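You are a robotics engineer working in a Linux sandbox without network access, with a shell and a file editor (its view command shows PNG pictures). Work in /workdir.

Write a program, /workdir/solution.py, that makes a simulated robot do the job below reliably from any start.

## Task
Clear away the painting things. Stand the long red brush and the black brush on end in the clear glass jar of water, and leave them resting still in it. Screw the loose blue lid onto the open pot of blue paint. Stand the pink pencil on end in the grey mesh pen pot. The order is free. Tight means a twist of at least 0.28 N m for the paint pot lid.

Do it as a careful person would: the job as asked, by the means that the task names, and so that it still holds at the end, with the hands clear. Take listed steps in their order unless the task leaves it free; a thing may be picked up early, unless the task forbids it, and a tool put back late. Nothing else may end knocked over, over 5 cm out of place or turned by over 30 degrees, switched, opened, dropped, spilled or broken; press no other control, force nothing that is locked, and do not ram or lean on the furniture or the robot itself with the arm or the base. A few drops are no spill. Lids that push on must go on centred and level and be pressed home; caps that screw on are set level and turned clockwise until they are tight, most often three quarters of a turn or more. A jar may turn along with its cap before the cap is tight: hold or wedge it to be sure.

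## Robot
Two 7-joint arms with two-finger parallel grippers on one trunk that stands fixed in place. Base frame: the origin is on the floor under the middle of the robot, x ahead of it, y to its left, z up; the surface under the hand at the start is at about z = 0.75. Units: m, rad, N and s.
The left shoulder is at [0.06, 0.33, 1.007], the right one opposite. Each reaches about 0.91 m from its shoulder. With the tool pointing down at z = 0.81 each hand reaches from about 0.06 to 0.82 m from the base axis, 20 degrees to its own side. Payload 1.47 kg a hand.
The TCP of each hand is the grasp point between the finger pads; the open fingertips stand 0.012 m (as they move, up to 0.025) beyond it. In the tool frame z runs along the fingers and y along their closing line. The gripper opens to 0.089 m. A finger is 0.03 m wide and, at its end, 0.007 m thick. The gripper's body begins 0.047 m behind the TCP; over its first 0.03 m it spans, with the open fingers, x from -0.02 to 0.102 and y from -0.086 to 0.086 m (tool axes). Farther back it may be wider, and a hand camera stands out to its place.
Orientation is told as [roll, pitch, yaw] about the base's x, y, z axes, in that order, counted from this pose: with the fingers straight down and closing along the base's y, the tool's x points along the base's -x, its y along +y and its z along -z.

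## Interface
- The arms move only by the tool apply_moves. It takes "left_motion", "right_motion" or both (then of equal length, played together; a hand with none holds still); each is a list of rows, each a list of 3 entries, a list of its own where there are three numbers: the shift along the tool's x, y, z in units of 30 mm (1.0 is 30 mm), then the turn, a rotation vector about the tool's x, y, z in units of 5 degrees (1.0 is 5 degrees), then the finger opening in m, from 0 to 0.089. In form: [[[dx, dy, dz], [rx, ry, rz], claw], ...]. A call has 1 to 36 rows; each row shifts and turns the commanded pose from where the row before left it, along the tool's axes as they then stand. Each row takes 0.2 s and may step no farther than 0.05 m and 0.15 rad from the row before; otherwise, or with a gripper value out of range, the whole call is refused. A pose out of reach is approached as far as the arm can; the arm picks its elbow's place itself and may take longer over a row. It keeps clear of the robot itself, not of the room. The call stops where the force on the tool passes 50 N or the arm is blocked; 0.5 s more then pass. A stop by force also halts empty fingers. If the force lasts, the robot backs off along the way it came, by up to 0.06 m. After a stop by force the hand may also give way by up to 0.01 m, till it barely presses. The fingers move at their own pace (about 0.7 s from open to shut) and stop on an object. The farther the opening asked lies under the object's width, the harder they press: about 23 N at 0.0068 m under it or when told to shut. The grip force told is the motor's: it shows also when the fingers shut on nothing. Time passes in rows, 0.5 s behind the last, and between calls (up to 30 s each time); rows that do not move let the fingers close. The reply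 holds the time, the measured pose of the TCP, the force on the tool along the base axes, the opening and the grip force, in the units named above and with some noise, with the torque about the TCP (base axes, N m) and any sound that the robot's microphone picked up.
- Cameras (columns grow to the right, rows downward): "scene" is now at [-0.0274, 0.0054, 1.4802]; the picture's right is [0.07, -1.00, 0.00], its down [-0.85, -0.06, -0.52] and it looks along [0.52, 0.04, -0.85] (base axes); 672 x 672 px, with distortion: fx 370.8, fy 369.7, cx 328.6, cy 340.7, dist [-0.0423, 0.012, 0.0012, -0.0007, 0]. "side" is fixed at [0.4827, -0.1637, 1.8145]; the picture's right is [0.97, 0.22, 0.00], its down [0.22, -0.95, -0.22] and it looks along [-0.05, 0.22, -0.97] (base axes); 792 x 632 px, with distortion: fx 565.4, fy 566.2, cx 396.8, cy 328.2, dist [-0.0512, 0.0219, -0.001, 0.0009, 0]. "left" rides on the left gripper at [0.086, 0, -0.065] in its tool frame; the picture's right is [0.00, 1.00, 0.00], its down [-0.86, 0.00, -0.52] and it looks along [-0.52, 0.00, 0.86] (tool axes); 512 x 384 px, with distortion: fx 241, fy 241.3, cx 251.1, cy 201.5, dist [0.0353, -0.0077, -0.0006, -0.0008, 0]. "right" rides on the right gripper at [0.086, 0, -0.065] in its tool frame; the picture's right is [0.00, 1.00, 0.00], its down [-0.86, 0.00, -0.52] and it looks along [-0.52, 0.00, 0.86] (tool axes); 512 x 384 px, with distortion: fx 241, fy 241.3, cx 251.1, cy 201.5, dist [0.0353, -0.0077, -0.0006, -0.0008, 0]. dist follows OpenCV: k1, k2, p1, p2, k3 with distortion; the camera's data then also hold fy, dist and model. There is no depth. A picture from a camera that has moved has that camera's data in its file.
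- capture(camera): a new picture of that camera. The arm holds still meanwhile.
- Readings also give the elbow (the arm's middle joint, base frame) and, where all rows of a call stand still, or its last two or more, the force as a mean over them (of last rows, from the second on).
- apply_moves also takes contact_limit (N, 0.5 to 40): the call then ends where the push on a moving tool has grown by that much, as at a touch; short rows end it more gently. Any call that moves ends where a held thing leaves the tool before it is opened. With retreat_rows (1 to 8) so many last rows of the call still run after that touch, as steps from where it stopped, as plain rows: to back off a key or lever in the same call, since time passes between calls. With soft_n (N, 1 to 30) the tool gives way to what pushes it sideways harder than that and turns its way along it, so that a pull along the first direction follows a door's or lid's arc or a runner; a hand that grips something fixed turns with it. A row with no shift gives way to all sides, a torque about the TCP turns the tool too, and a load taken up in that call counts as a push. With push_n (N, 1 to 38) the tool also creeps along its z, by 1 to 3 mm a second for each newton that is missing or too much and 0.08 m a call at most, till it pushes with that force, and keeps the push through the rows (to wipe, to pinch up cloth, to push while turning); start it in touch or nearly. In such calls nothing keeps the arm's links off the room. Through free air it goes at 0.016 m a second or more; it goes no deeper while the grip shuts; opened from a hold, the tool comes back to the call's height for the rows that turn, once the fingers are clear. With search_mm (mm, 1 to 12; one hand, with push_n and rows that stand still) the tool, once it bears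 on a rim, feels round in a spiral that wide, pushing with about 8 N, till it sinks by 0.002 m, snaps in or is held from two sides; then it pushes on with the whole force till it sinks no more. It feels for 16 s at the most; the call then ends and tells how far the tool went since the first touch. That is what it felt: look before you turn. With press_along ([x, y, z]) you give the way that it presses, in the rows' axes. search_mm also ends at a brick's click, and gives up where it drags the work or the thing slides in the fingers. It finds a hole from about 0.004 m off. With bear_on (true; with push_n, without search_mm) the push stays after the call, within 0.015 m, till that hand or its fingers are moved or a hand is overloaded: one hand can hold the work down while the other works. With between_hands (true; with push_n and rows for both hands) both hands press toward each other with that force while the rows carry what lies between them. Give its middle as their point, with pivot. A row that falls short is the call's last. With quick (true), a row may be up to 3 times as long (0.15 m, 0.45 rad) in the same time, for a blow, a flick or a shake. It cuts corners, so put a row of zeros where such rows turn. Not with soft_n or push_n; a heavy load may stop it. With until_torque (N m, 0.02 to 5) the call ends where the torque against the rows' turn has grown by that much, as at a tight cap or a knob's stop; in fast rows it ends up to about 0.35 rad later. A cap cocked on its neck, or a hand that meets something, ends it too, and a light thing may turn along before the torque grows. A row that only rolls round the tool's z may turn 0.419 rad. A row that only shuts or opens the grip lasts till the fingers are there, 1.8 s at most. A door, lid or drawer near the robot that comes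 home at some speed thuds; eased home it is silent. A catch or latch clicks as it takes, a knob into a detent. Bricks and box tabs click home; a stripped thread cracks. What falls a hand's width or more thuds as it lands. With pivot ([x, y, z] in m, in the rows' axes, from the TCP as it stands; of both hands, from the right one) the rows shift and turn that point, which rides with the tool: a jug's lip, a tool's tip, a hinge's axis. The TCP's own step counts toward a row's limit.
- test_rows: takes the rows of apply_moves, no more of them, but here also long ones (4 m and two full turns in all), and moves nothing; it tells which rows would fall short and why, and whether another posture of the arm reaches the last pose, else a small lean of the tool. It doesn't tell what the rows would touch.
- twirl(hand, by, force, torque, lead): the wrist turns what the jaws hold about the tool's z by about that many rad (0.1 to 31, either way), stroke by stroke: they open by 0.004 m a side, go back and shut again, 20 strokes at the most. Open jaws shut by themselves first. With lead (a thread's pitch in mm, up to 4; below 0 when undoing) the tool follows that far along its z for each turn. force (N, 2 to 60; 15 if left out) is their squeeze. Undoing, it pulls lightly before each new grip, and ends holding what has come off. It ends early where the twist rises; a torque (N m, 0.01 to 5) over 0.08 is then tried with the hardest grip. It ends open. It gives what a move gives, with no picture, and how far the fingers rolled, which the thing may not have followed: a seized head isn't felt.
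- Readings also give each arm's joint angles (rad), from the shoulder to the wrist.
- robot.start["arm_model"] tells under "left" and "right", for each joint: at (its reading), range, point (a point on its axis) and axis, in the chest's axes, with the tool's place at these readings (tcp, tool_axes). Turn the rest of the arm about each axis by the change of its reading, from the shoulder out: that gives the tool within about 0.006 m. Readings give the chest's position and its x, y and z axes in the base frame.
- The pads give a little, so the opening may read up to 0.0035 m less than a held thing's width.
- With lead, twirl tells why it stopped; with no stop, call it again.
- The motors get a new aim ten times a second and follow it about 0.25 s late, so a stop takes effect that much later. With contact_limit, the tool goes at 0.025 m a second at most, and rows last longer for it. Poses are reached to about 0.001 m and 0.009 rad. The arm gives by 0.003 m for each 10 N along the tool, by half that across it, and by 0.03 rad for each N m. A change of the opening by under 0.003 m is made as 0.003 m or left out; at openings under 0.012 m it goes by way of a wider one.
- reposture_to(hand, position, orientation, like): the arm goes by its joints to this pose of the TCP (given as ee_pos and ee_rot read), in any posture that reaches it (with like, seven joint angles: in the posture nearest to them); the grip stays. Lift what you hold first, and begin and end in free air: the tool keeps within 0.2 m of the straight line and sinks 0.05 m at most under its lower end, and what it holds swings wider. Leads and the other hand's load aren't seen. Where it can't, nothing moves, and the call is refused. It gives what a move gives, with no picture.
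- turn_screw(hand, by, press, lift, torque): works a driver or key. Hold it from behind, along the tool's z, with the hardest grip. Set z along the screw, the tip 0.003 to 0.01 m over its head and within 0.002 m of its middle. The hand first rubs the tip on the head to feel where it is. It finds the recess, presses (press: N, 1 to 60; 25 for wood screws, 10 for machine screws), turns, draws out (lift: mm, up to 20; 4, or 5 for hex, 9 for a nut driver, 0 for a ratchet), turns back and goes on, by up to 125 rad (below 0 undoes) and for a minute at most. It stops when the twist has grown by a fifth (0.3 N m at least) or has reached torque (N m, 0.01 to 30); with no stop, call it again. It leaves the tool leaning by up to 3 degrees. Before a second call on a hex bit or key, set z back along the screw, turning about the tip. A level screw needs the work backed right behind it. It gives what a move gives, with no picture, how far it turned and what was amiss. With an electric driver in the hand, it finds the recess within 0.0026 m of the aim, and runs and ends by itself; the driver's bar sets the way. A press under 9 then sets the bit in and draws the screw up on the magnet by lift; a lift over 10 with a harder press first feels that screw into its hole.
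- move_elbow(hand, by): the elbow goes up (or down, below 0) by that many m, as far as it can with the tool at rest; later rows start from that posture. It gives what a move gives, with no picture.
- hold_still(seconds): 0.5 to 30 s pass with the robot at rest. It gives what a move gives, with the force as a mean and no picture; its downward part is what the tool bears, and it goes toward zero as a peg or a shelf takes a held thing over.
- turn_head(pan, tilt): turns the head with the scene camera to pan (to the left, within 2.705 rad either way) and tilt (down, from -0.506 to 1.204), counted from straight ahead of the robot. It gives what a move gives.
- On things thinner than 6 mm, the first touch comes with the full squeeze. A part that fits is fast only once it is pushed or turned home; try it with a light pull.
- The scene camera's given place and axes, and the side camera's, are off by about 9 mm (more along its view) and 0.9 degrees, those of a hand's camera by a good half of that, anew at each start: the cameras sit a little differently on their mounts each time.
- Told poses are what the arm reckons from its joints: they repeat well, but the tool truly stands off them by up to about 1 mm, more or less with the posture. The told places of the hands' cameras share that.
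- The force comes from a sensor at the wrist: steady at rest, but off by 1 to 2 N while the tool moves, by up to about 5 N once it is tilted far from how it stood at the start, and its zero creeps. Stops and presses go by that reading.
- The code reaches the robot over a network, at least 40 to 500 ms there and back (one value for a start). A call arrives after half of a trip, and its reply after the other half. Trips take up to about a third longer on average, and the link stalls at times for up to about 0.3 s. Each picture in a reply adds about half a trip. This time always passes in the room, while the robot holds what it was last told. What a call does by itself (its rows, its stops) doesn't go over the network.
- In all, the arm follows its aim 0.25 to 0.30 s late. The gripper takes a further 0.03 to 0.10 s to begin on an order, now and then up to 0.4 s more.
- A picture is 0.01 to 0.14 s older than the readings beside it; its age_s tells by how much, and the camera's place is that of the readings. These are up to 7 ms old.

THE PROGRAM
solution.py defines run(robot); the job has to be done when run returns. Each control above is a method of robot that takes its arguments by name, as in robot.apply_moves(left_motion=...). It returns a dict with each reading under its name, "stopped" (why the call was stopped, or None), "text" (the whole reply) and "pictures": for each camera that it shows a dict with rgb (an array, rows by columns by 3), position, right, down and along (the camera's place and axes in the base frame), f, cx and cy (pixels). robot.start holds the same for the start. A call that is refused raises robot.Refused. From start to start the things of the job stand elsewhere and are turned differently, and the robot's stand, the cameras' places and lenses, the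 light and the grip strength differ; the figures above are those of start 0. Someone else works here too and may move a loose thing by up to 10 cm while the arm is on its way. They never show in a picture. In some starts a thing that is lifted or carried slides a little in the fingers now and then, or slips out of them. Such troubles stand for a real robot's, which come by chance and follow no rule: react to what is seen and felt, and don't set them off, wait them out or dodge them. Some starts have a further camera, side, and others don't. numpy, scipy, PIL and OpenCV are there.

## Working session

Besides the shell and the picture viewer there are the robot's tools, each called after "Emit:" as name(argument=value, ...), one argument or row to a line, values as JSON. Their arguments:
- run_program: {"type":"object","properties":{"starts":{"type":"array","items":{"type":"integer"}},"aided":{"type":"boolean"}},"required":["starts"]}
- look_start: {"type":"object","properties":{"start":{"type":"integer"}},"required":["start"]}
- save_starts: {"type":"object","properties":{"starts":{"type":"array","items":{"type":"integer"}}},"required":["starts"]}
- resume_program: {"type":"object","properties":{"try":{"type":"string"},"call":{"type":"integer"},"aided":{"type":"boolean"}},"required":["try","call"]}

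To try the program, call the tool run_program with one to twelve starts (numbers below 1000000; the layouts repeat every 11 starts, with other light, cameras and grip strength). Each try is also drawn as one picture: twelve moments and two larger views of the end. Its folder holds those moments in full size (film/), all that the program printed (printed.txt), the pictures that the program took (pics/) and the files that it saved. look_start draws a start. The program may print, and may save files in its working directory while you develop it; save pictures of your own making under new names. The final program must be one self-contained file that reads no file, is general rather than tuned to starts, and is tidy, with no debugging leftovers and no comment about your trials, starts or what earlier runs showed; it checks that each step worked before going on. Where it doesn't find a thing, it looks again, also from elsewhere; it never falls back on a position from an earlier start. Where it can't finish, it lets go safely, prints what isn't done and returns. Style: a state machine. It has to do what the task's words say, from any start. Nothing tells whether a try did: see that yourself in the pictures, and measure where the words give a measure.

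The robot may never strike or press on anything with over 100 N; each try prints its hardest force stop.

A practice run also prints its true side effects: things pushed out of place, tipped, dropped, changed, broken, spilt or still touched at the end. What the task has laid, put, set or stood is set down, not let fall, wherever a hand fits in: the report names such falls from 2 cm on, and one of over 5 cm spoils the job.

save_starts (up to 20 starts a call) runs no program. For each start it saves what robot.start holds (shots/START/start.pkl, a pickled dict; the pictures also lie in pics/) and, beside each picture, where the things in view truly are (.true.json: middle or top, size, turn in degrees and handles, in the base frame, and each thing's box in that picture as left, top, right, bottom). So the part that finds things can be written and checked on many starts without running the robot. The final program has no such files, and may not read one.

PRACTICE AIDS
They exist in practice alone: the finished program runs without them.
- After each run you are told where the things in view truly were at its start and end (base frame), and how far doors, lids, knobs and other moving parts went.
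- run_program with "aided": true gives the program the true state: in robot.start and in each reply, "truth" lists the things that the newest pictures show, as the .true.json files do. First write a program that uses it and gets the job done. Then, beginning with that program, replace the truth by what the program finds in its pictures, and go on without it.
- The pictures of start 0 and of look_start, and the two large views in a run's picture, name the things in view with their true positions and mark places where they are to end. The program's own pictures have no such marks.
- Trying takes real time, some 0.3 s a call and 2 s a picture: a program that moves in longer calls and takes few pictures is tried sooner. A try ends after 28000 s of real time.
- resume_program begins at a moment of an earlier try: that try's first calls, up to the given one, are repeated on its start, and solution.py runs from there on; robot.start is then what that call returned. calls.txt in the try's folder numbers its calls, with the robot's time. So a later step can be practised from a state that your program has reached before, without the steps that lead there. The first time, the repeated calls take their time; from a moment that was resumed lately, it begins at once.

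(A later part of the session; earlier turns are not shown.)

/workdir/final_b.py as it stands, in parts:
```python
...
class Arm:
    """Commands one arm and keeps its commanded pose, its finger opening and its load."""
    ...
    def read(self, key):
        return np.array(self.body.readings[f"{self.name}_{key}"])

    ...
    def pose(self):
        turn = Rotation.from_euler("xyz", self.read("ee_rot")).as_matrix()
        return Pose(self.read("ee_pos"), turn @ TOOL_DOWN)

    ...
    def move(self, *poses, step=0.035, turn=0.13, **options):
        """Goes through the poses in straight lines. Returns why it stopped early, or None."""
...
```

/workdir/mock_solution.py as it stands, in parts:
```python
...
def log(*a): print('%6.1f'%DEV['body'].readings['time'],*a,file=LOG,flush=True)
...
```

```bash
cd /workdir && cat src/80_sticks.py 2>/dev/null || ls src
```

```text
# --------------------------------------------------------------------------- the sticks

STICK_OPENING = 0.02
LEANS = (Lean(0.0, 0.0), Lean(rad(12), 0.0), Lean(rad(12), rad(6)))
Stance = namedtuple("Stance", "azimuth aside roll")


class StickWork(Handling):
    """Picks the pencil and the brushes off the table and stands them in their vessels."""
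    flipped = False

    def _grasp_routes(self, name, grips, either_way, leans):
        """Down onto the stick with the fingertips on the table, the camera towards the stick's top."""
        stick, hand, routes = self.scene.sticks[name], hand_balls(STICK_OPENING), []
        for (rank, grip), flipped, lean in itertools.product(enumerate(grips), (False, True)[:1 + either_way], leans):
            way = stick.reversed() if flipped else stick
            grasp = Pose(way.point(grip), tool_axes(-UP, way.direction)).leaned(lean.down)
            grasp = grasp.backed(fingertip(STICK_OPENING))
            grasp = grasp.shifted((TABLE - lowest(place_balls(hand, *grasp))) * UP)
            raised = grasp.leaned(lean.up)
            poses = [raised.shifted(0.15 * UP + 0.02 * way.direction), raised.shifted(0.11 * UP), grasp]
            cost = self.scene.tightness(hand, poses, 0.003, 0.015, ("table", name))
            routes.append(Route(cost + 0.2 * rank + 2 * lean.up + 20 * lean.down, poses, (grip, flipped, *lean)))
        return routes

    def take(self, name):
        """Picks the stick up by its handle. Returns the arm, or None if no hand gets at the handle."""
        kind = STICKS[name]
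        return self._pick(name, lambda: self._grasp_routes(name, kind.grips, kind.either_end, LEANS[:2]))

    def shift(self, name):
        """Moves the stick, held wherever there is room, to where its handle can be taken."""
        length = STICKS[name].length
        grips = sorted(np.arange(0.02, length - 0.015, 0.015), key=lambda grip: abs(grip - length / 2))
        arm = self._pick(name, lambda: self._grasp_routes(name, grips, True, LEANS))
        if arm is None:
            raise Setback(f"no hand gets at the {name}")
        self.lay_down(arm)

    def _pick(self, name, routes):
        arm, route = self.reach_for(name, routes)
        if arm is None:
            return None
        _, above, grasp = route.poses
        arm.set_fingers(STICK_OPENING)
        arm.go(above, grasp.shifted(0.014 * UP))
        if arm.touch_down(0.02) is None or arm.pose.p[2] > grasp.p[2] + 0.003:
            raise Setback(f"the fingers do not reach the table beside the {name}")
        kind, (grip, self.flipped, *_) = STICKS[name], route.detail
        width = stick_width(name, kind.length - grip if self.flipped else grip)
        if not max(0.004, width - 0.0012) < arm.set_fingers(0.0) < 2 * kind.radius + 0.003:
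            raise Setback(f"the fingers did not close on the {name} where they should")
        stick = self.scene.sticks[name].reversed() if self.flipped else self.scene.sticks[name]
        held = Stick(*(arm.pose.local(stick) * (1, 0, 1)))
        if off_lengthwise(self.eyes.take(arm), name, Stick(*arm.pose.world(held)), self.flipped):
            raise Setback(f"the {name} has been moved along its length")
        del self.scene.sticks[name]
        self._note_stick(arm, name, held)
        arm.go(above)
        return arm

    @staticmethod
    def _note_stick(arm, name, held):
        arm.load = Load(name, held, held.balls(STICKS[name].radius))

    @staticmethod
    def _check_held(arm):
        if not arm.holds():
            raise Setback(f"the {arm.load.name} has slipped out of the fingers")

    def _standing_route(self, arm, stance):
        """Foot first through the vessel's mouth, down to a lean against the rim, and away."""
        held, kind = arm.load.place, STICKS[arm.load.name]
        vessel, xy = ROUNDS[kind.vessel], self.scene.rounds[kind.vessel]
        u, side = heading(stance.azimuth), stance.aside * heading(stance.azimuth + math.pi / 2)
        reach = math.sqrt((vessel.bore - kind.radius - 0.004) ** 2 - stance.aside ** 2)
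        foot = at_height(xy, vessel.floor + 0.002) + side - 0.45 * reach * u
        lean = unit(at_height(xy, vessel.height) + side + reach * u - foot)
        R = rotation(stance.roll * lean) @ tool_axes(np.cross(lean, np.cross(u, lean)), lean)
        R = R @ tool_axes(np.cross(held.direction, (0, 1, 0)), held.direction).T
        feet = [at_height(xy, vessel.height + 0.025) + side, at_height(xy, vessel.height - 0.015) + side, foot]
        inward = [Pose(place - R @ held.foot, R) for place in feet]
        outward = [inward[-1].backed(0.045), inward[-1].backed(0.055).shifted(0.09 * UP)]
        blocks_watcher = max(0.0, (foot - self.body.other(arm).kinematics.shoulder) @ u - 0.6)
        cost = abs(stance.roll) + 25 * abs(stance.aside) + 3 * blocks_watcher
        cost += self.scene.tightness(arm.load.balls, inward, 0.002, 0.009, ("table", kind.vessel))
        if cost < math.inf:
            cost += self.scene.tightness(hand_balls(0.024), inward + outward, 0.004, 0.025)
        return Route(cost, inward + outward, stance)

    def stand(self, arm):
        """Stands the held stick in its vessel while the other hand's camera watches."""
        name, watcher = arm.load.name, self.body.other(arm)
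        vessel = STICKS[name].vessel
        stances = [Stance(*values) for values in itertools.product(
            around(20), (0.0, -0.008, 0.008, -0.014, 0.014), np.radians([0, -25, 25, -50, 50]))]
        tried = []
        for _ in range(5):
            self.planner.park(watcher)
            routes = [self._standing_route(arm, stance) for stance in stances]
            plan = self.planner.begin(self.planner.plans(arm, routes, most=150, tries=8), f"the {vessel}")
            keep_off = self.planner.arm_balls(arm, plan.postures).reshape(-1, 4)
            stick = Stick(*arm.pose.world(arm.load.place))
            view = self.eyes.look_across(watcher, vessel, stick, arm.pose.R[:, 1], keep_off, tried)
            if view:
                tried.append(view.camera.p)
                route = self._line_up(arm, plan.route, view)
                if route and self._insert(arm, route):
                    break
            stances = [stance for stance in stances if stance.azimuth != plan.route.detail.azimuth]
        else:
            raise Setback(f"the {name} does not go into the {vessel}")
        self.scene.sticks[name] = Stick(*arm.pose.world(arm.load.place))
        arm.release(0.024)
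        arm.go(route.poses[3], step=0.015)
        arm.go(route.poses[4])
        arm.set_fingers(WIDE_OPEN)

    def _line_up(self, arm, planned, view):
        """Corrects the route till the picture shows the foot over the mouth. None if it needs a new plan."""
        name = arm.load.name
        for _ in range(3):
            self._check_held(arm)
            seen = find_held(view, name, arm.pose, arm.load.place, self.flipped)
            if seen:
                self._note_stick(arm, name, seen.place)
            if not self.eyes.refresh(view, STICKS[name].vessel) or not seen:
                return None
            route = self._standing_route(arm, planned.detail)
            distance, angle = route.poses[0].gap(planned.poses[0])
            if route.cost == math.inf or distance > 0.025 or angle > 0.2 or not arm.reaches(*route.poses):
                return None
            correction = np.linalg.norm(route.poses[0].world(seen.place.foot) - arm.pose.world(seen.place.foot))
            arm.go(route.poses[0])
            if correction < 0.008:
                return route
            view = self.eyes.take(self.body.other(arm))
        return None

    def _insert(self, arm, route):
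        """Lowers the stick till its foot stands. Takes it out again if it is not in the vessel."""
        over, mouth, down = route.poses[:3]
        vessel = STICKS[arm.load.name].vessel
        planned = self.scene.rounds[vessel]
        touched = arm.feel(mouth, down.shifted(0.008 * UP), step=0.005) or arm.feel(down.shifted(-0.014 * UP))
        self._check_held(arm)
        seen = find_round(self.eyes.take(self.body.other(arm)), vessel, planned, 0.4)
        moved = seen and np.linalg.norm(seen.place - planned) > 0.008
        if touched and arm.pose.p[2] < down.p[2] + 0.012 and not moved:
            return True
        arm.go(*[pose for pose in (mouth, over) if pose.p[2] > arm.pose.p[2]], step=0.015)
        return False

    def check(self, name):
        """Makes sure, with both hands' cameras, that the stick stands in its vessel and has come to rest."""
        vessel, before = STICKS[name].vessel, None
        for _ in range(6):
            self.body.rest(1.5)
            views = [self.eyes.take(arm) for arm in self.body.arms.values()]
            seen = find_standing(views, name, self.scene.rounds[vessel])
            if seen is None:
                break
            self.scene.sticks[name] = seen.place
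            if before and standing_match(views, name, before.foot[None], before.direction[None]) > 0.85 * seen.score:
                return
            before = seen.place
        raise Setback(f"the {name} is not seen to rest in the {vessel}")
```

```bash
cd /workdir && cat src/20_robot.py; sed -n 225,300p runs/028_start81/calls.txt
```

```text
# ------------------------------------------------------------------------------- motion


class Setback(Exception):
    """A step did not go as planned; the state machine looks again and goes on from there."""


Load = namedtuple("Load", "name place balls")


class Arm:
    """Commands one arm and keeps its commanded pose, its finger opening and its load."""

    def __init__(self, body, name):
        start = body.readings
        self.body, self.robot, self.name = body, body.robot, name
        chest = Pose(np.array(start["chest position"]), np.array(start["chest axes"]).T)
        self.kinematics = Kinematics(start["arm_model"][name], chest)
        self.side = np.sign(self.kinematics.shoulder[1])
        self.aim = self.pose
        self.claw = WIDE_OPEN
        self.load = None

    def read(self, key):
        return np.array(self.body.readings[f"{self.name}_{key}"])

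    @property
    def pose(self):
        turn = Rotation.from_euler("xyz", self.read("ee_rot")).as_matrix()
        return Pose(self.read("ee_pos"), turn @ TOOL_DOWN)

    @property
    def posture(self):
        return self.read("joint angles")

    @property
    def opening(self):
        return float(self.read("opening"))

    def shape(self, opening=None):
        """The hand and what it holds, as balls in the tool frame."""
        hand = hand_balls(round(self.opening if opening is None else opening, 3))
        return hand if self.load is None else np.vstack([hand, self.load.balls])

    def holds(self):
        """Whether something stands between the fingers and keeps them from closing."""
        return self.opening > self.claw + 0.003

    def balls(self):
        """The whole arm as it stands, as balls in the base frame."""
        points, axes, _, _ = self.kinematics.forward(self.posture[None])
        return np.vstack([Kinematics.link_balls(points, axes)[0], place_balls(self.shape(), *self.pose)])

    def wrench_about(self, point):
        """The force on the tool and its torque about the point, as two rows."""
        force = self.read("contact_force")
        return np.array([force, self.read("ft_torque") + np.cross(self.pose.p - point, force)])

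    def weight(self):
        """The downward force on the tool, at rest."""
        self.body.rest(3.0)
        return -self.read("contact_force")[2]

    def _rows(self, path):
        return [[(a.local(b.p) / 0.03).tolist(), (rotation_vector(a.R.T @ b.R) / rad(5)).tolist(), self.claw]
                for a, b in zip(path, path[1:])]

    def _play(self, rows, **options):
        return self.body.note(self.robot.apply_moves(**{f"{self.name}_motion": rows}, **options))

    def reaches(self, *poses):
        rows = self._rows(subdivide([self.aim, *poses], 0.1, 0.4))
        return "fall short" not in self.robot.test_rows(**{f"{self.name}_motion": rows})["text"]

    def move(self, *poses, step=0.035, turn=0.13, **options):
        """Goes through the poses in straight lines. Returns why it stopped early, or None."""
        path = subdivide([self.aim, *poses], step, turn)
        for first in range(0, len(path) - 1, 36):
            part = path[first:first + 37]
            stopped = self._play(self._rows(part), **options)["stopped"]
            distance, angle = self.pose.gap(part[-1])
            on_course = distance < 0.004 and angle < 0.05
            self.aim = part[-1] if on_course and not stopped and "push_n" not in options else self.pose
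            if stopped:
                return stopped
            if not on_course and "push_n" not in options:
                return "fell short"
        return None

    def go(self, *poses, **options):
        """Like move, for a way that has to be free."""
        stopped = self.move(*poses, **options)
        if stopped == "fell short" and self.pose.gap(poses[-1])[0] < 0.015:
            stopped = self.move(poses[-1], **options)
        if stopped:
            raise Setback(f"the {self.name} arm was stopped: {stopped}")

    def settle(self, pose):
        """Goes to the pose and takes out what the arm is left short of it."""
        self.go(pose)
        for _ in range(3):
            error = pose.p - self.pose.p
            if np.linalg.norm(error[:2]) < 0.0002:
                break
            self.go(self.aim.shifted(error))

    def feel(self, *poses, step=0.002, force=2.0):
        """Goes slowly through the poses. Returns whether it touched something on the way."""
        return self.move(*poses, step=step, contact_limit=force) not in (None, "fell short")

    def touch_down(self, depth, force=1.5):
        """Goes down till the tool bears on something with that force, by the depth at most.

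        Returns where the push acts, as a level shift from the TCP, or None if nothing is met."""
        start = self.aim
        self.go(*[start] * 3)
        unloaded = self.wrench_about(self.pose.p)
        self.feel(start.shifted(-depth * UP), step=0.0012)
        for z in np.arange(self.aim.p[2] - 0.0006, start.p[2] - depth, -0.0006):
            self.go(*[Pose(np.append(start.p[:2], z), start.R)] * 3)
            push, torque = self.wrench_about(self.pose.p) - unloaded
            if push[2] > force:
                return np.cross(UP, torque) / push[2]
        return None

    def set_fingers(self, opening):
        self.claw = float(np.clip(opening, 0.0, WIDE_OPEN))
        self._play([[[0, 0, 0], [0, 0, 0], self.claw]] * 2)
        if self.pose.gap(self.aim)[0] > 0.003:
            self.aim = self.pose
        return self.opening

    def release(self, opening):
        self.load = None
        self.set_fingers(opening)

    def swing(self, posture, pose=None, halvings=2):
        """Goes by its joints to the posture, in parts if need be. Returns False if the robot refuses."""
        if pose is None:
            _, _, p, R = self.kinematics.forward(posture[None])
            pose = Pose(p[0], R[0])
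        angles = Rotation.from_matrix(pose.R @ TOOL_DOWN).as_euler("xyz")
        try:
            reply = self.robot.reposture_to(hand=self.name, position=pose.p.tolist(),
                                            orientation=angles.tolist(), like=posture.tolist())
        except self.robot.Refused:
            return (halvings > 0 and self.swing((self.posture + posture) / 2, None, halvings - 1)
                    and self.swing(posture, pose, halvings - 1))
        self.body.note(reply)
        distance, angle = self.pose.gap(pose)
        self.aim = pose if distance < 0.003 and angle < 0.03 else self.pose
        if reply["stopped"]:
            raise Setback(f"the {self.name} arm was stopped: {reply['stopped']}")
        return True


class Body:
    """The robot: its two arms and its newest readings."""

    def __init__(self, robot):
        self.robot, self.readings = robot, robot.start
        self.arms = {name: Arm(self, name) for name in HANDS}

    def note(self, reply):
        self.readings = reply
        return reply

    def other(self, arm):
        return self.arms[OTHER[arm.name]]

    def rest(self, seconds=0.5):
        self.note(self.robot.hold_still(seconds=seconds))
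225 396.0 s apply_moves
226 396.2 s capture
227 397.7 s apply_moves
228 402.1 s reposture_to
229 403.2 s reposture_to
230 403.4 s test_rows
231 409.4 s reposture_to
232 410.6 s reposture_to
233 410.7 s capture
234 411.7 s test_rows
235 412.6 s apply_moves
236 417.7 s apply_moves
237 420.1 s apply_moves
238 420.2 s capture
239 421.6 s apply_moves
240 423.1 s apply_moves
241 424.3 s apply_moves
242 426.0 s apply_moves
243 428.1 s hold_still
244 428.3 s capture
245 428.5 s capture
246 431.0 s hold_still
247 431.1 s capture
248 431.4 s capture
249 438.1 s reposture_to
250 439.4 s reposture_to
251 444.8 s reposture_to
252 446.0 s reposture_to
253 446.1 s test_rows
254 446.2 s capture
255 448.3 s apply_moves
256 450.0 s apply_moves
257 451.2 s apply_moves
258 454.0 s apply_moves
259 455.2 s apply_moves
260 456.3 s apply_moves
261 457.4 s apply_moves
262 458.5 s apply_moves
263 468.4 s apply_moves
264 470.1 s apply_moves
265 475.0 s reposture_to
266 477.5 s reposture_to
267 477.6 s capture
268 480.1 s reposture_to
269 480.2 s capture
270 486.6 s reposture_to
271 489.0 s reposture_to
272 489.1 s capture
273 492.1 s reposture_to
274 492.2 s capture
275 504.7 s reposture_to
276 504.9 s test_rows
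277 505.0 s capture
278 507.1 s apply_moves
279 508.9 s apply_moves
280 510.2 s apply_moves
281 513.1 s apply_moves
282 514.4 s apply_moves
283 515.5 s apply_moves
284 516.6 s apply_moves
285 517.6 s apply_moves
286 527.5 s apply_moves
287 529.2 s apply_moves
288 532.6 s reposture_to
289 537.8 s reposture_to
290 537.9 s capture
291 540.9 s reposture_to
292 541.3 s capture
293 543.5 s reposture_to
294 546.3 s reposture_to
295 546.4 s capture
296 551.3 s reposture_to
297 551.4 s capture
298 563.7 s reposture_to
299 563.8 s test_rows
300 563.9 s capture
```

```bash
cd /workdir && ls runs/028_start81/pics | tr '\n' ' '; cat exp/trace.py; cat v/plain.py
```

```text
000_left.json 000_left.png 000_right.json 000_right.png 000_scene.json 000_scene.png 000_side.json 000_side.png 004_left.json 004_left.png 008_left.json 008_left.png 011_left.json 011_left.png 013_left.json 013_left.png 015_left.json 015_left.png 018_left.json 018_left.png 022_right.json 022_right.png 026_right.json 026_right.png 029_right.json 029_right.png 031_right.json 031_right.png 033_right.json 033_right.png 036_right.json 036_right.png 039_left.json 039_left.png 042_left.json 042_left.png 046_right.json 046_right.png 049_right.json 049_right.png 054_left.json 054_left.png 055_left.json 055_left.png 065_left.json 065_left.png 074_left.json 074_left.png 082_left.json 082_left.png 091_left.json 091_left.png 096_left.json 096_left.png 134_left.json 134_left.png 139_right.json 139_right.png 147_right.json 147_right.png 155_left.json 155_left.png 161_left.json 161_left.png 167_left.json 167_left.png 168_right.json 168_right.png 171_left.json 171_left.png 172_right.json 172_right.png 176_right.json 176_right.png 191_left.json 191_left.png 193_left.json 193_left.png 197_right.json 197_right.png 199_right.json 199_right.png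 202_right.json 202_right.png 217_left.json 217_left.png 219_left.json 219_left.png 223_right.json 223_right.png 225_right.json 225_right.png 228_right.json 228_right.png 244_left.json 244_left.png 246_left.json 246_left.png 249_right.json 249_right.png 251_right.json 251_right.png 256_left.json 256_left.png 264_left.json 264_left.png 272_right.json 272_right.png 277_right.json 277_right.png 284_left.json 284_left.png 285_right.json 285_right.png 287_left.json 287_left.png 288_right.json 288_right.png 294_right.json 294_right.png 309_left.json 309_left.png 311_left.json 311_left.png 314_right.json 314_right.png 316_right.json 316_right.png 320_right.json 320_right.png 334_left.json 334_left.png 336_left.json 336_left.png 339_right.json 339_right.png 341_right.json 341_right.png 345_right.json 345_right.png 359_left.json 359_left.png 361_left.json 361_left.png 364_right.json 364_right.png 366_right.json 366_right.png 369_right.json 369_right.png 383_left.json 383_left.png 385_left.json 385_left.png 389_right.json 389_right.png 391_right.json 391_right.png 394_right.json 394_right.png 408_left.json 408_left.png 410_left.json 410_left.png 413_right.json 413_right.png 415_right.json 415_right.png 418_right.json 418_right.png 432_left.json 432_left.png 434_left.json 434_left.png 437_right.json 437_right.png 439_right.json 439_right.png 
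# ---- dev: logging and saving of views
import pickle, time, builtins, traceback
np.set_printoptions(precision=4, suppress=True, linewidth=160)
NAMES={'art brush':'red brush','paste brush':'black brush','coloured pencil':'pencil','rinsing jar':'jar','pen pot':'pen pot','paint pot':'pot','paint pot lid':'lid'}
LOG=open('log.txt','w'); DEV={'n':0,'state':'','body':None}
def log(*a): print('%6.1f'%DEV['body'].readings['time'],*a,file=LOG,flush=True)
def truths(rep):
    return {NAMES[t['name']]:t for t in rep.get('truth',[]) if t['name'] in NAMES and not (t['name']=='coloured pencil' and t['centre'][0]>0.85)}
class Tap:
    def __init__(s,r): s.r=r; s.last=None; s.calls=0
    def __getattr__(s,k):
        v=getattr(s.r,k)
        if k in('start','Refused'): return v
        def f(**kw):
            s.calls+=1
            try: rep=v(**kw)
            except s.r.Refused as e: log('   refused',k,str(e)[:200]); raise
            if k=='capture': s.last=rep
            if rep.get('stopped') and 'as much as was asked' not in rep['stopped']: log('   stopped',k,s.calls,rep['stopped'][:160])
            if k=='test_rows' and 'fall short' in rep['text']: log('   short',rep['text'][:200])
            for l in rep.get('text','').split('\n'):
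                if 'sound' in l.lower() or 'heard' in l.lower(): log('   sound',s.calls,l[:160])
            return rep
        return f
_vi=View.__init__
def vinit(self,picture,correction,robot_balls): _vi(self,picture,correction,robot_balls); self.robot_balls=robot_balls
View.__init__=vinit
_take=Eyes.take
def take(self,arm):
    v=_take(self,arm); rep=self.body.robot.last; v.truth=truths(rep); v.n=DEV['n']; DEV['n']+=1
    caller=traceback.extract_stack(limit=2)[0].name
    d=dict(picture=rep['pictures'][arm.name],truth=v.truth,all=rep.get('truth'),hand=arm.name,state=DEV['state'],caller=caller,balls=v.robot_balls,correction=self.corrections.get(arm.name),
        arms={a.name:dict(p=a.pose.p,R=a.pose.R,opening=a.opening,load=a.load and (a.load.name,np.array(a.load.place))) for a in self.body.arms.values()},
        rounds=dict(self.scene.rounds),sticks={k:np.array(s) for k,s in self.scene.sticks.items()},job=DEV.get('job'))
    pickle.dump(d,open('v%03d.pkl'%v.n,'wb')); log('   view',v.n,arm.name,caller,'call',self.body.robot.calls)
    return v
Eyes.take=take
def wrap_state(name):
    f=getattr(ClearAway,name)
    def g(self):
        DEV['state']=name; DEV['job']=self.job; log(name.upper(),self.job,'call',self.robot.calls,'cpu %.0f'%time.process_time())
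        try: return f(self)
        except Exception as e: log('!!',repr(e)); raise
    setattr(ClearAway,name,g)
for s in State:
    if s.name!='DONE': wrap_state(s.name.lower())
_begin=Planner.try_to_begin
def begin(self,plans):
    st=traceback.extract_stack(limit=3); what=st[1].name if st[1].name!='begin' else st[0].name
    try: p=_begin(self,plans)
    except Setback: log('   cut',what); raise
    if p is None:
        log('   noplan',what,len(plans),[round(float(self.room(q.arm,q.postures[:1])[0]),3) for q in plans[:6]],plans and self.room(plans[0].arm,plans[0].arm.posture[None]))
    elif what not in('_try_to_park','look_down'): log('   plan',what,p.arm.name,'n',len(plans),'rank',[id(q) for q in plans].index(id(p)),'cost %.2f route %.2f'%(p.cost,p.route.cost),np.array(p.route.detail) if p.route.detail is not None and what!='turn_over' else p.route.poses[0].p)
    return p
Planner.try_to_begin=begin
def mm(x): return np.round(1e3*np.asarray(x),1)
def wrap(name,tell):
    f=globals()[name]
    def g(*a,**k):
        r=f(*a,**k); t=tell(r,*a,**k)
        if t: log('      ',name,t)
        return r
    globals()[name]=g
def t_lid(r,view,guess,face):
    t=view.truth.get('lid'); p=view.truth.get('pot')
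    return 'none' if r is None else 'z %.1f tilt %.1f from guess %s'%(1e3*(r.centre[2]-TABLE),np.degrees(r.tilt),mm(r.centre-guess))+(' err %s lid-pot true %s'%(mm(r.centre-t['centre']-0.006*UP),mm(np.subtract(t['centre'],p['centre'])[:2])) if t and p else '')
wrap('fit_lid',t_lid)
def t_held(r,view,name,tool,guess,flipped):
    t=view.truth.get(name)
    return 'none' if r is None else '%.2f foot-guess %s'%(r.score,mm(r.place.foot-guess.foot))+(' err %s'%mm(r.place.middle-tool.local(t['centre'])) if t else '')
wrap('find_held',t_held)
def t_stand(r,views,name,xy):
    if DEV['state']!='check_stick': return
    t=views[0].truth.get(name) or views[-1].truth.get(name)
    return 'none' if r is None else '%.2f %s'%(r.score,[round(float(standing_match([v],name,r.place.foot[None],r.place.direction[None])[0]),2) for v in views])+(' err %s'%mm(r.place.middle-t['centre']) if t else '')
wrap('find_standing',t_stand)
wrap('fit_mount',lambda r,*a: 'none' if r is None else '%s %s'%(mm(r[:3]),np.round(np.degrees(r[3:]),2)))
def tell(sc): return ' '.join('%s %s'%(n,np.round(x,3)) for n,x in sc.rounds.items())+' | '+' '.join('%s %s%s'%(n,np.round(s.middle[:2],3),'UP' if s.stands else '') for n,s in sc.sticks.items())
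_survey=Eyes.survey
def survey(self): _survey(self); log('   scene',tell(self.scene))
Eyes.survey=survey
_refresh=Eyes.refresh
def refresh(self,view,needed=None):
    a=dict(self.scene.rounds); b=dict(self.scene.sticks); r=_refresh(self,view,needed)
    o=['%s %s'%(n,mm(x-a[n])) for n,x in self.scene.rounds.items() if n==needed or np.linalg.norm(x-a[n])>.008]+['%s %s'%(n,mm(s.foot-b[n].foot)) for n,s in self.scene.sticks.items() if n==needed or np.linalg.norm(s.foot-b[n].foot)>.012]
    log('       refresh',needed,r,*o); return r
Eyes.refresh=refresh
_td=Arm.touch_down
def td(self,depth,force=1.5):
    c=self.robot.calls; z=self.pose.p[2]; r=_td(self,depth,force); log('       touch','sank',mm(z-self.pose.p[2]),'calls',self.robot.calls-c,'F',self.read('contact_force'),'at',None if r is None else mm(r)[:2]); return r
Arm.touch_down=td
def run(robot):
    m=ClearAway(Tap(robot)); DEV['body']=m.body; DEV['m']=m; m.run(); log('END cpu %.0f'%time.process_time())
_wa=Arm.wrench_about
def wa(self,point):
    r=_wa(self,point)
    if DEV['state']=='tighten': DEV.setdefault('tw',[]).append(r[1,2])
    return r
Arm.wrench_about=wa
_tt=LidWork._turn_till_tight
def tt(self,*a):
    DEV['tw']=[]
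    try: return _tt(self,*a)
    finally: log('       twist',len(DEV['tw'])//2,'turner',np.round(DEV['tw'][::2][-12:],2),'holder',np.round(DEV['tw'][1::2][-12:],2))
LidWork._turn_till_tight=tt
import sys; sys.path.insert(0,'/workdir')
from dev import *
import json
from PIL import Image
def pview(f):
    j=json.load(open(f[:-4]+'.json')); j['rgb']=np.array(Image.open(f).convert('RGB'))
    cam=Pose(np.array(j['position']),Rotation.from_matrix(np.column_stack([j['right'],j['down'],j['along']])).as_matrix())
    R=cam.R@CAMERA_AXES.T; tool=Pose(cam.p-R@CAMERA_PLACE,R)
    w=View(j,np.zeros(6),place_balls(hand_balls(0.089),*tool)[:-CAMERA_BALLS]); w.rgb=j['rgb']; return w
```

View /workdir/runs/028_start81/film.png

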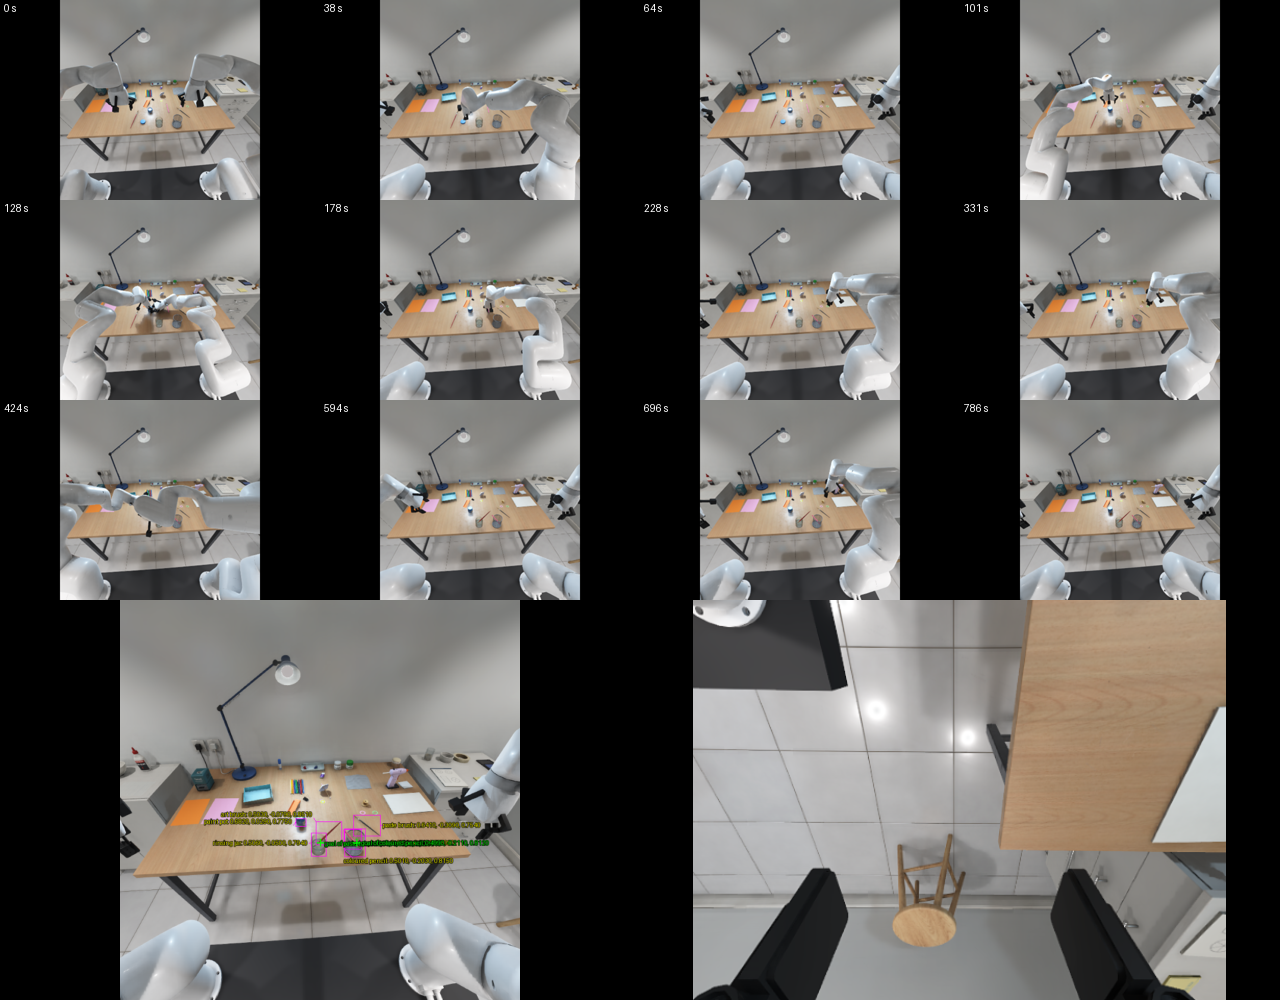

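```bash
cd /workdir && cat > exp/touchlog.py <<'EOF'
_wa2=Arm.wrench_about
def wa2(self,point):
    r=_wa2(self,point)
    if DEV['state'] in('take_stick','shift_stick'): log('          z %.2f aim %.2f'%(1e3*self.pose.p[2],1e3*self.aim.p[2]),'F',r[0],'T',r[1],'q',self.posture)
    return r
Arm.wrench_about=wa2
_fe=Arm.feel
def fe(self,*poses,step=0.002,force=2.0):
    z=self.pose.p[2]; s=self.move(*poses,step=step,contact_limit=force)
    log('          feel from %.2f to %.2f goal %.2f'%(1e3*z,1e3*self.pose.p[2],1e3*poses[-1].p[2]),s,self.read('contact_force'))
    return s not in (None,'fell short')
Arm.feel=fe
EOF
cat build.sh; ./build.sh trace touchlog; cat sumry.sh
```

```text
#!/bin/bash
# ./build.sh [exp modules...]   (OUT=file to build elsewhere)
out=${OUT:-solution.py}
f="src/*.py"; for e in "$@"; do f="$f exp/$e.py"; done
first=1; for p in $f; do [ $first = 1 ] || printf '\n\n'; first=0; cat $p; done > $out
python3 -c "compile(open('$out').read(),'$out','exec')" && wc -l $out
2264 solution.py
#!/bin/bash
# ./sumry.sh TRY : setbacks and retries of each start
for d in runs/$1_start*; do echo "== $d seats $(grep -c 'refresh open pot' $d/log.txt) looks $(grep -c 'plan look_across' $d/log.txt) surveys $(grep -c '^ *[0-9.]* SURVEY' $d/log.txt) $(grep END $d/log.txt)"; grep -E '!!|sound|noplan|none|refused|SHIFT' $d/log.txt | cut -c1-170; done
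```

Emit:
run_program(
  starts=[81,87],
  aided=true,
)

```text
start 81: the program ran to its end; ended at 1147 s after 562 calls; force stops 0; side effects: none; picture: runs/029_start81/film.png
truly, at the start (base frame, m): art brush middle [0.595, 0.184, 0.755], turned -14.0 degrees; rinsing jar middle [0.506, -0.05, 0.794], turned -168.0 degrees; paste brush middle [0.641, -0.309, 0.754], turned 35.0 degrees; paint pot middle [0.68, 0.031, 0.775], turned 68.0 degrees; coloured pencil middle [0.724, -0.159, 0.753], turned 3.0 degrees; pen pot middle [0.499, -0.211, 0.799], turned -76.0 degrees; paint pot lid middle [0.55, 0.1, 0.756], turned -90.0 degrees
truly, at the end (base frame, m): art brush middle [0.521, -0.075, 0.851], turned 124.0 degrees; rinsing jar middle [0.506, -0.05, 0.794], turned -168.0 degrees; paste brush middle [0.641, -0.309, 0.754], turned 35.0 degrees; paint pot middle [0.683, 0.03, 0.775], turned 50.0 degrees; coloured pencil middle [0.496, -0.204, 0.815], turned -77.0 degrees; pen pot middle [0.499, -0.211, 0.799], turned -76.0 degrees
truly, parts that move: black binder clip jaw turns from 0 (shut) to 38 (open) degrees: -0 at the start, -0 to -0 on the way, -0 at the end; black binder clip upper wire turns from 0 (shut) to 160 (open) degrees: -0 at the start, -0 to -0 on the way, -0 at the end; black binder clip lower wire turns from 0 (shut) to 160 (open) degrees: -0 at the start, -0 to -0 on the way, -0 at the end; hot glue rod slides from 0 (shut) to 45 (open) mm: 0 at the start, 0 to 0 on the way, 0 at the end; glue gun switch slides from 0 (shut) to 8 (open) mm: 0 at the start, 0 to 0 on the way, 0 at the end
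the lid is tight at a twist of 0.49 N m
TAKE_STICK: the fingers do not reach the table beside the pencil
TAKE_STICK: the fingers do not reach the table beside the pencil
TAKE_STICK: the fingers do not reach the table beside the black brush
TAKE_STICK: the fingers do not reach the table beside the black brush
TAKE_STICK: the fingers do not reach the table beside the black brush
TAKE_STICK: the fingers did not close on the red brush where they should
TAKE_STICK: the fingers do not reach the table beside the red brush
TAKE_STICK: the fingers do not reach the table beside the red brush
TAKE_STICK: the fingers do not reach the table beside the black brush
TAKE_STICK: the fingers do not reach the table beside the black brush
TAKE_STICK: the fingers do not reach the table beside the black brush
TAKE_STICK: the fingers do not reach the table beside the red brush
TAKE_STICK: the fingers do not reach the table beside the red brush
TAKE_STICK: the fingers do not reach the table beside the black brush
TAKE_STICK: the fingers do not reach the table beside the black brush
TAKE_STICK: the fingers do not reach the table beside the black brush
done: screw the lid tight onto the paint pot
done: stand the pencil in the pen pot
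NOT DONE: stand the black brush in the jar
done: stand the red brush in the jar

start 87: the program ran to its end; ended at 643 s after 390 calls; force stops 0; side effects: none; picture: runs/029_start87/film.png
truly, at the start (base frame, m): art brush middle [0.444, 0.431, 0.755], turned -44.0 degrees; rinsing jar middle [0.501, 0.025, 0.794], turned 128.0 degrees; paste brush middle [0.644, -0.319, 0.754], turned -178.0 degrees; paint pot middle [0.639, 0.13, 0.775], turned 135.0 degrees; coloured pencil middle [0.656, -0.124, 0.753], turned 136.0 degrees; pen pot middle [0.486, -0.323, 0.799], turned -103.0 degrees; paint pot lid middle [0.5, 0.2, 0.756], turned -90.0 degrees
truly, at the end (base frame, m): art brush middle [0.499, 0.054, 0.853], turned -106.0 degrees; rinsing jar middle [0.501, 0.025, 0.794], turned 128.0 degrees; paste brush middle [0.507, 0.043, 0.831], turned -93.0 degrees; paint pot middle [0.644, 0.126, 0.775], turned 107.0 degrees; coloured pencil middle [0.47, -0.298, 0.824], turned 122.0 degrees; pen pot middle [0.482, -0.316, 0.799], turned -102.0 degrees
truly, parts that move: black binder clip upper wire turns from 0 (shut) to 160 (open) degrees: -0 at the start, -0 to -0 on the way, -0 at the end; black binder clip jaw turns from 0 (shut) to 38 (open) degrees: -0 at the start, -0 to -0 on the way, -0 at the end; black binder clip lower wire turns from 0 (shut) to 160 (open) degrees: -0 at the start, -0 to -0 on the way, -0 at the end; hot glue rod slides from 0 (shut) to 45 (open) mm: 0 at the start, 0 to 0 on the way, 0 at the end; glue gun switch slides from 0 (shut) to 8 (open) mm: 0 at the start, 0 to 0 on the way, 0 at the end
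CALIBRATE: the lid is nowhere to be seen
CALIBRATE: the lid is nowhere to be seen
CALIBRATE: the lid is nowhere to be seen
the lid is tight at a twist of 0.46 N m
CHOOSE: did not find what it takes to stand the pencil in the pen pot
STAND_STICK: found no way to the jar
done: screw the lid tight onto the paint pot
done: stand the pencil in the pen pot
done: stand the black brush in the jar
done: stand the red brush in the jar
```

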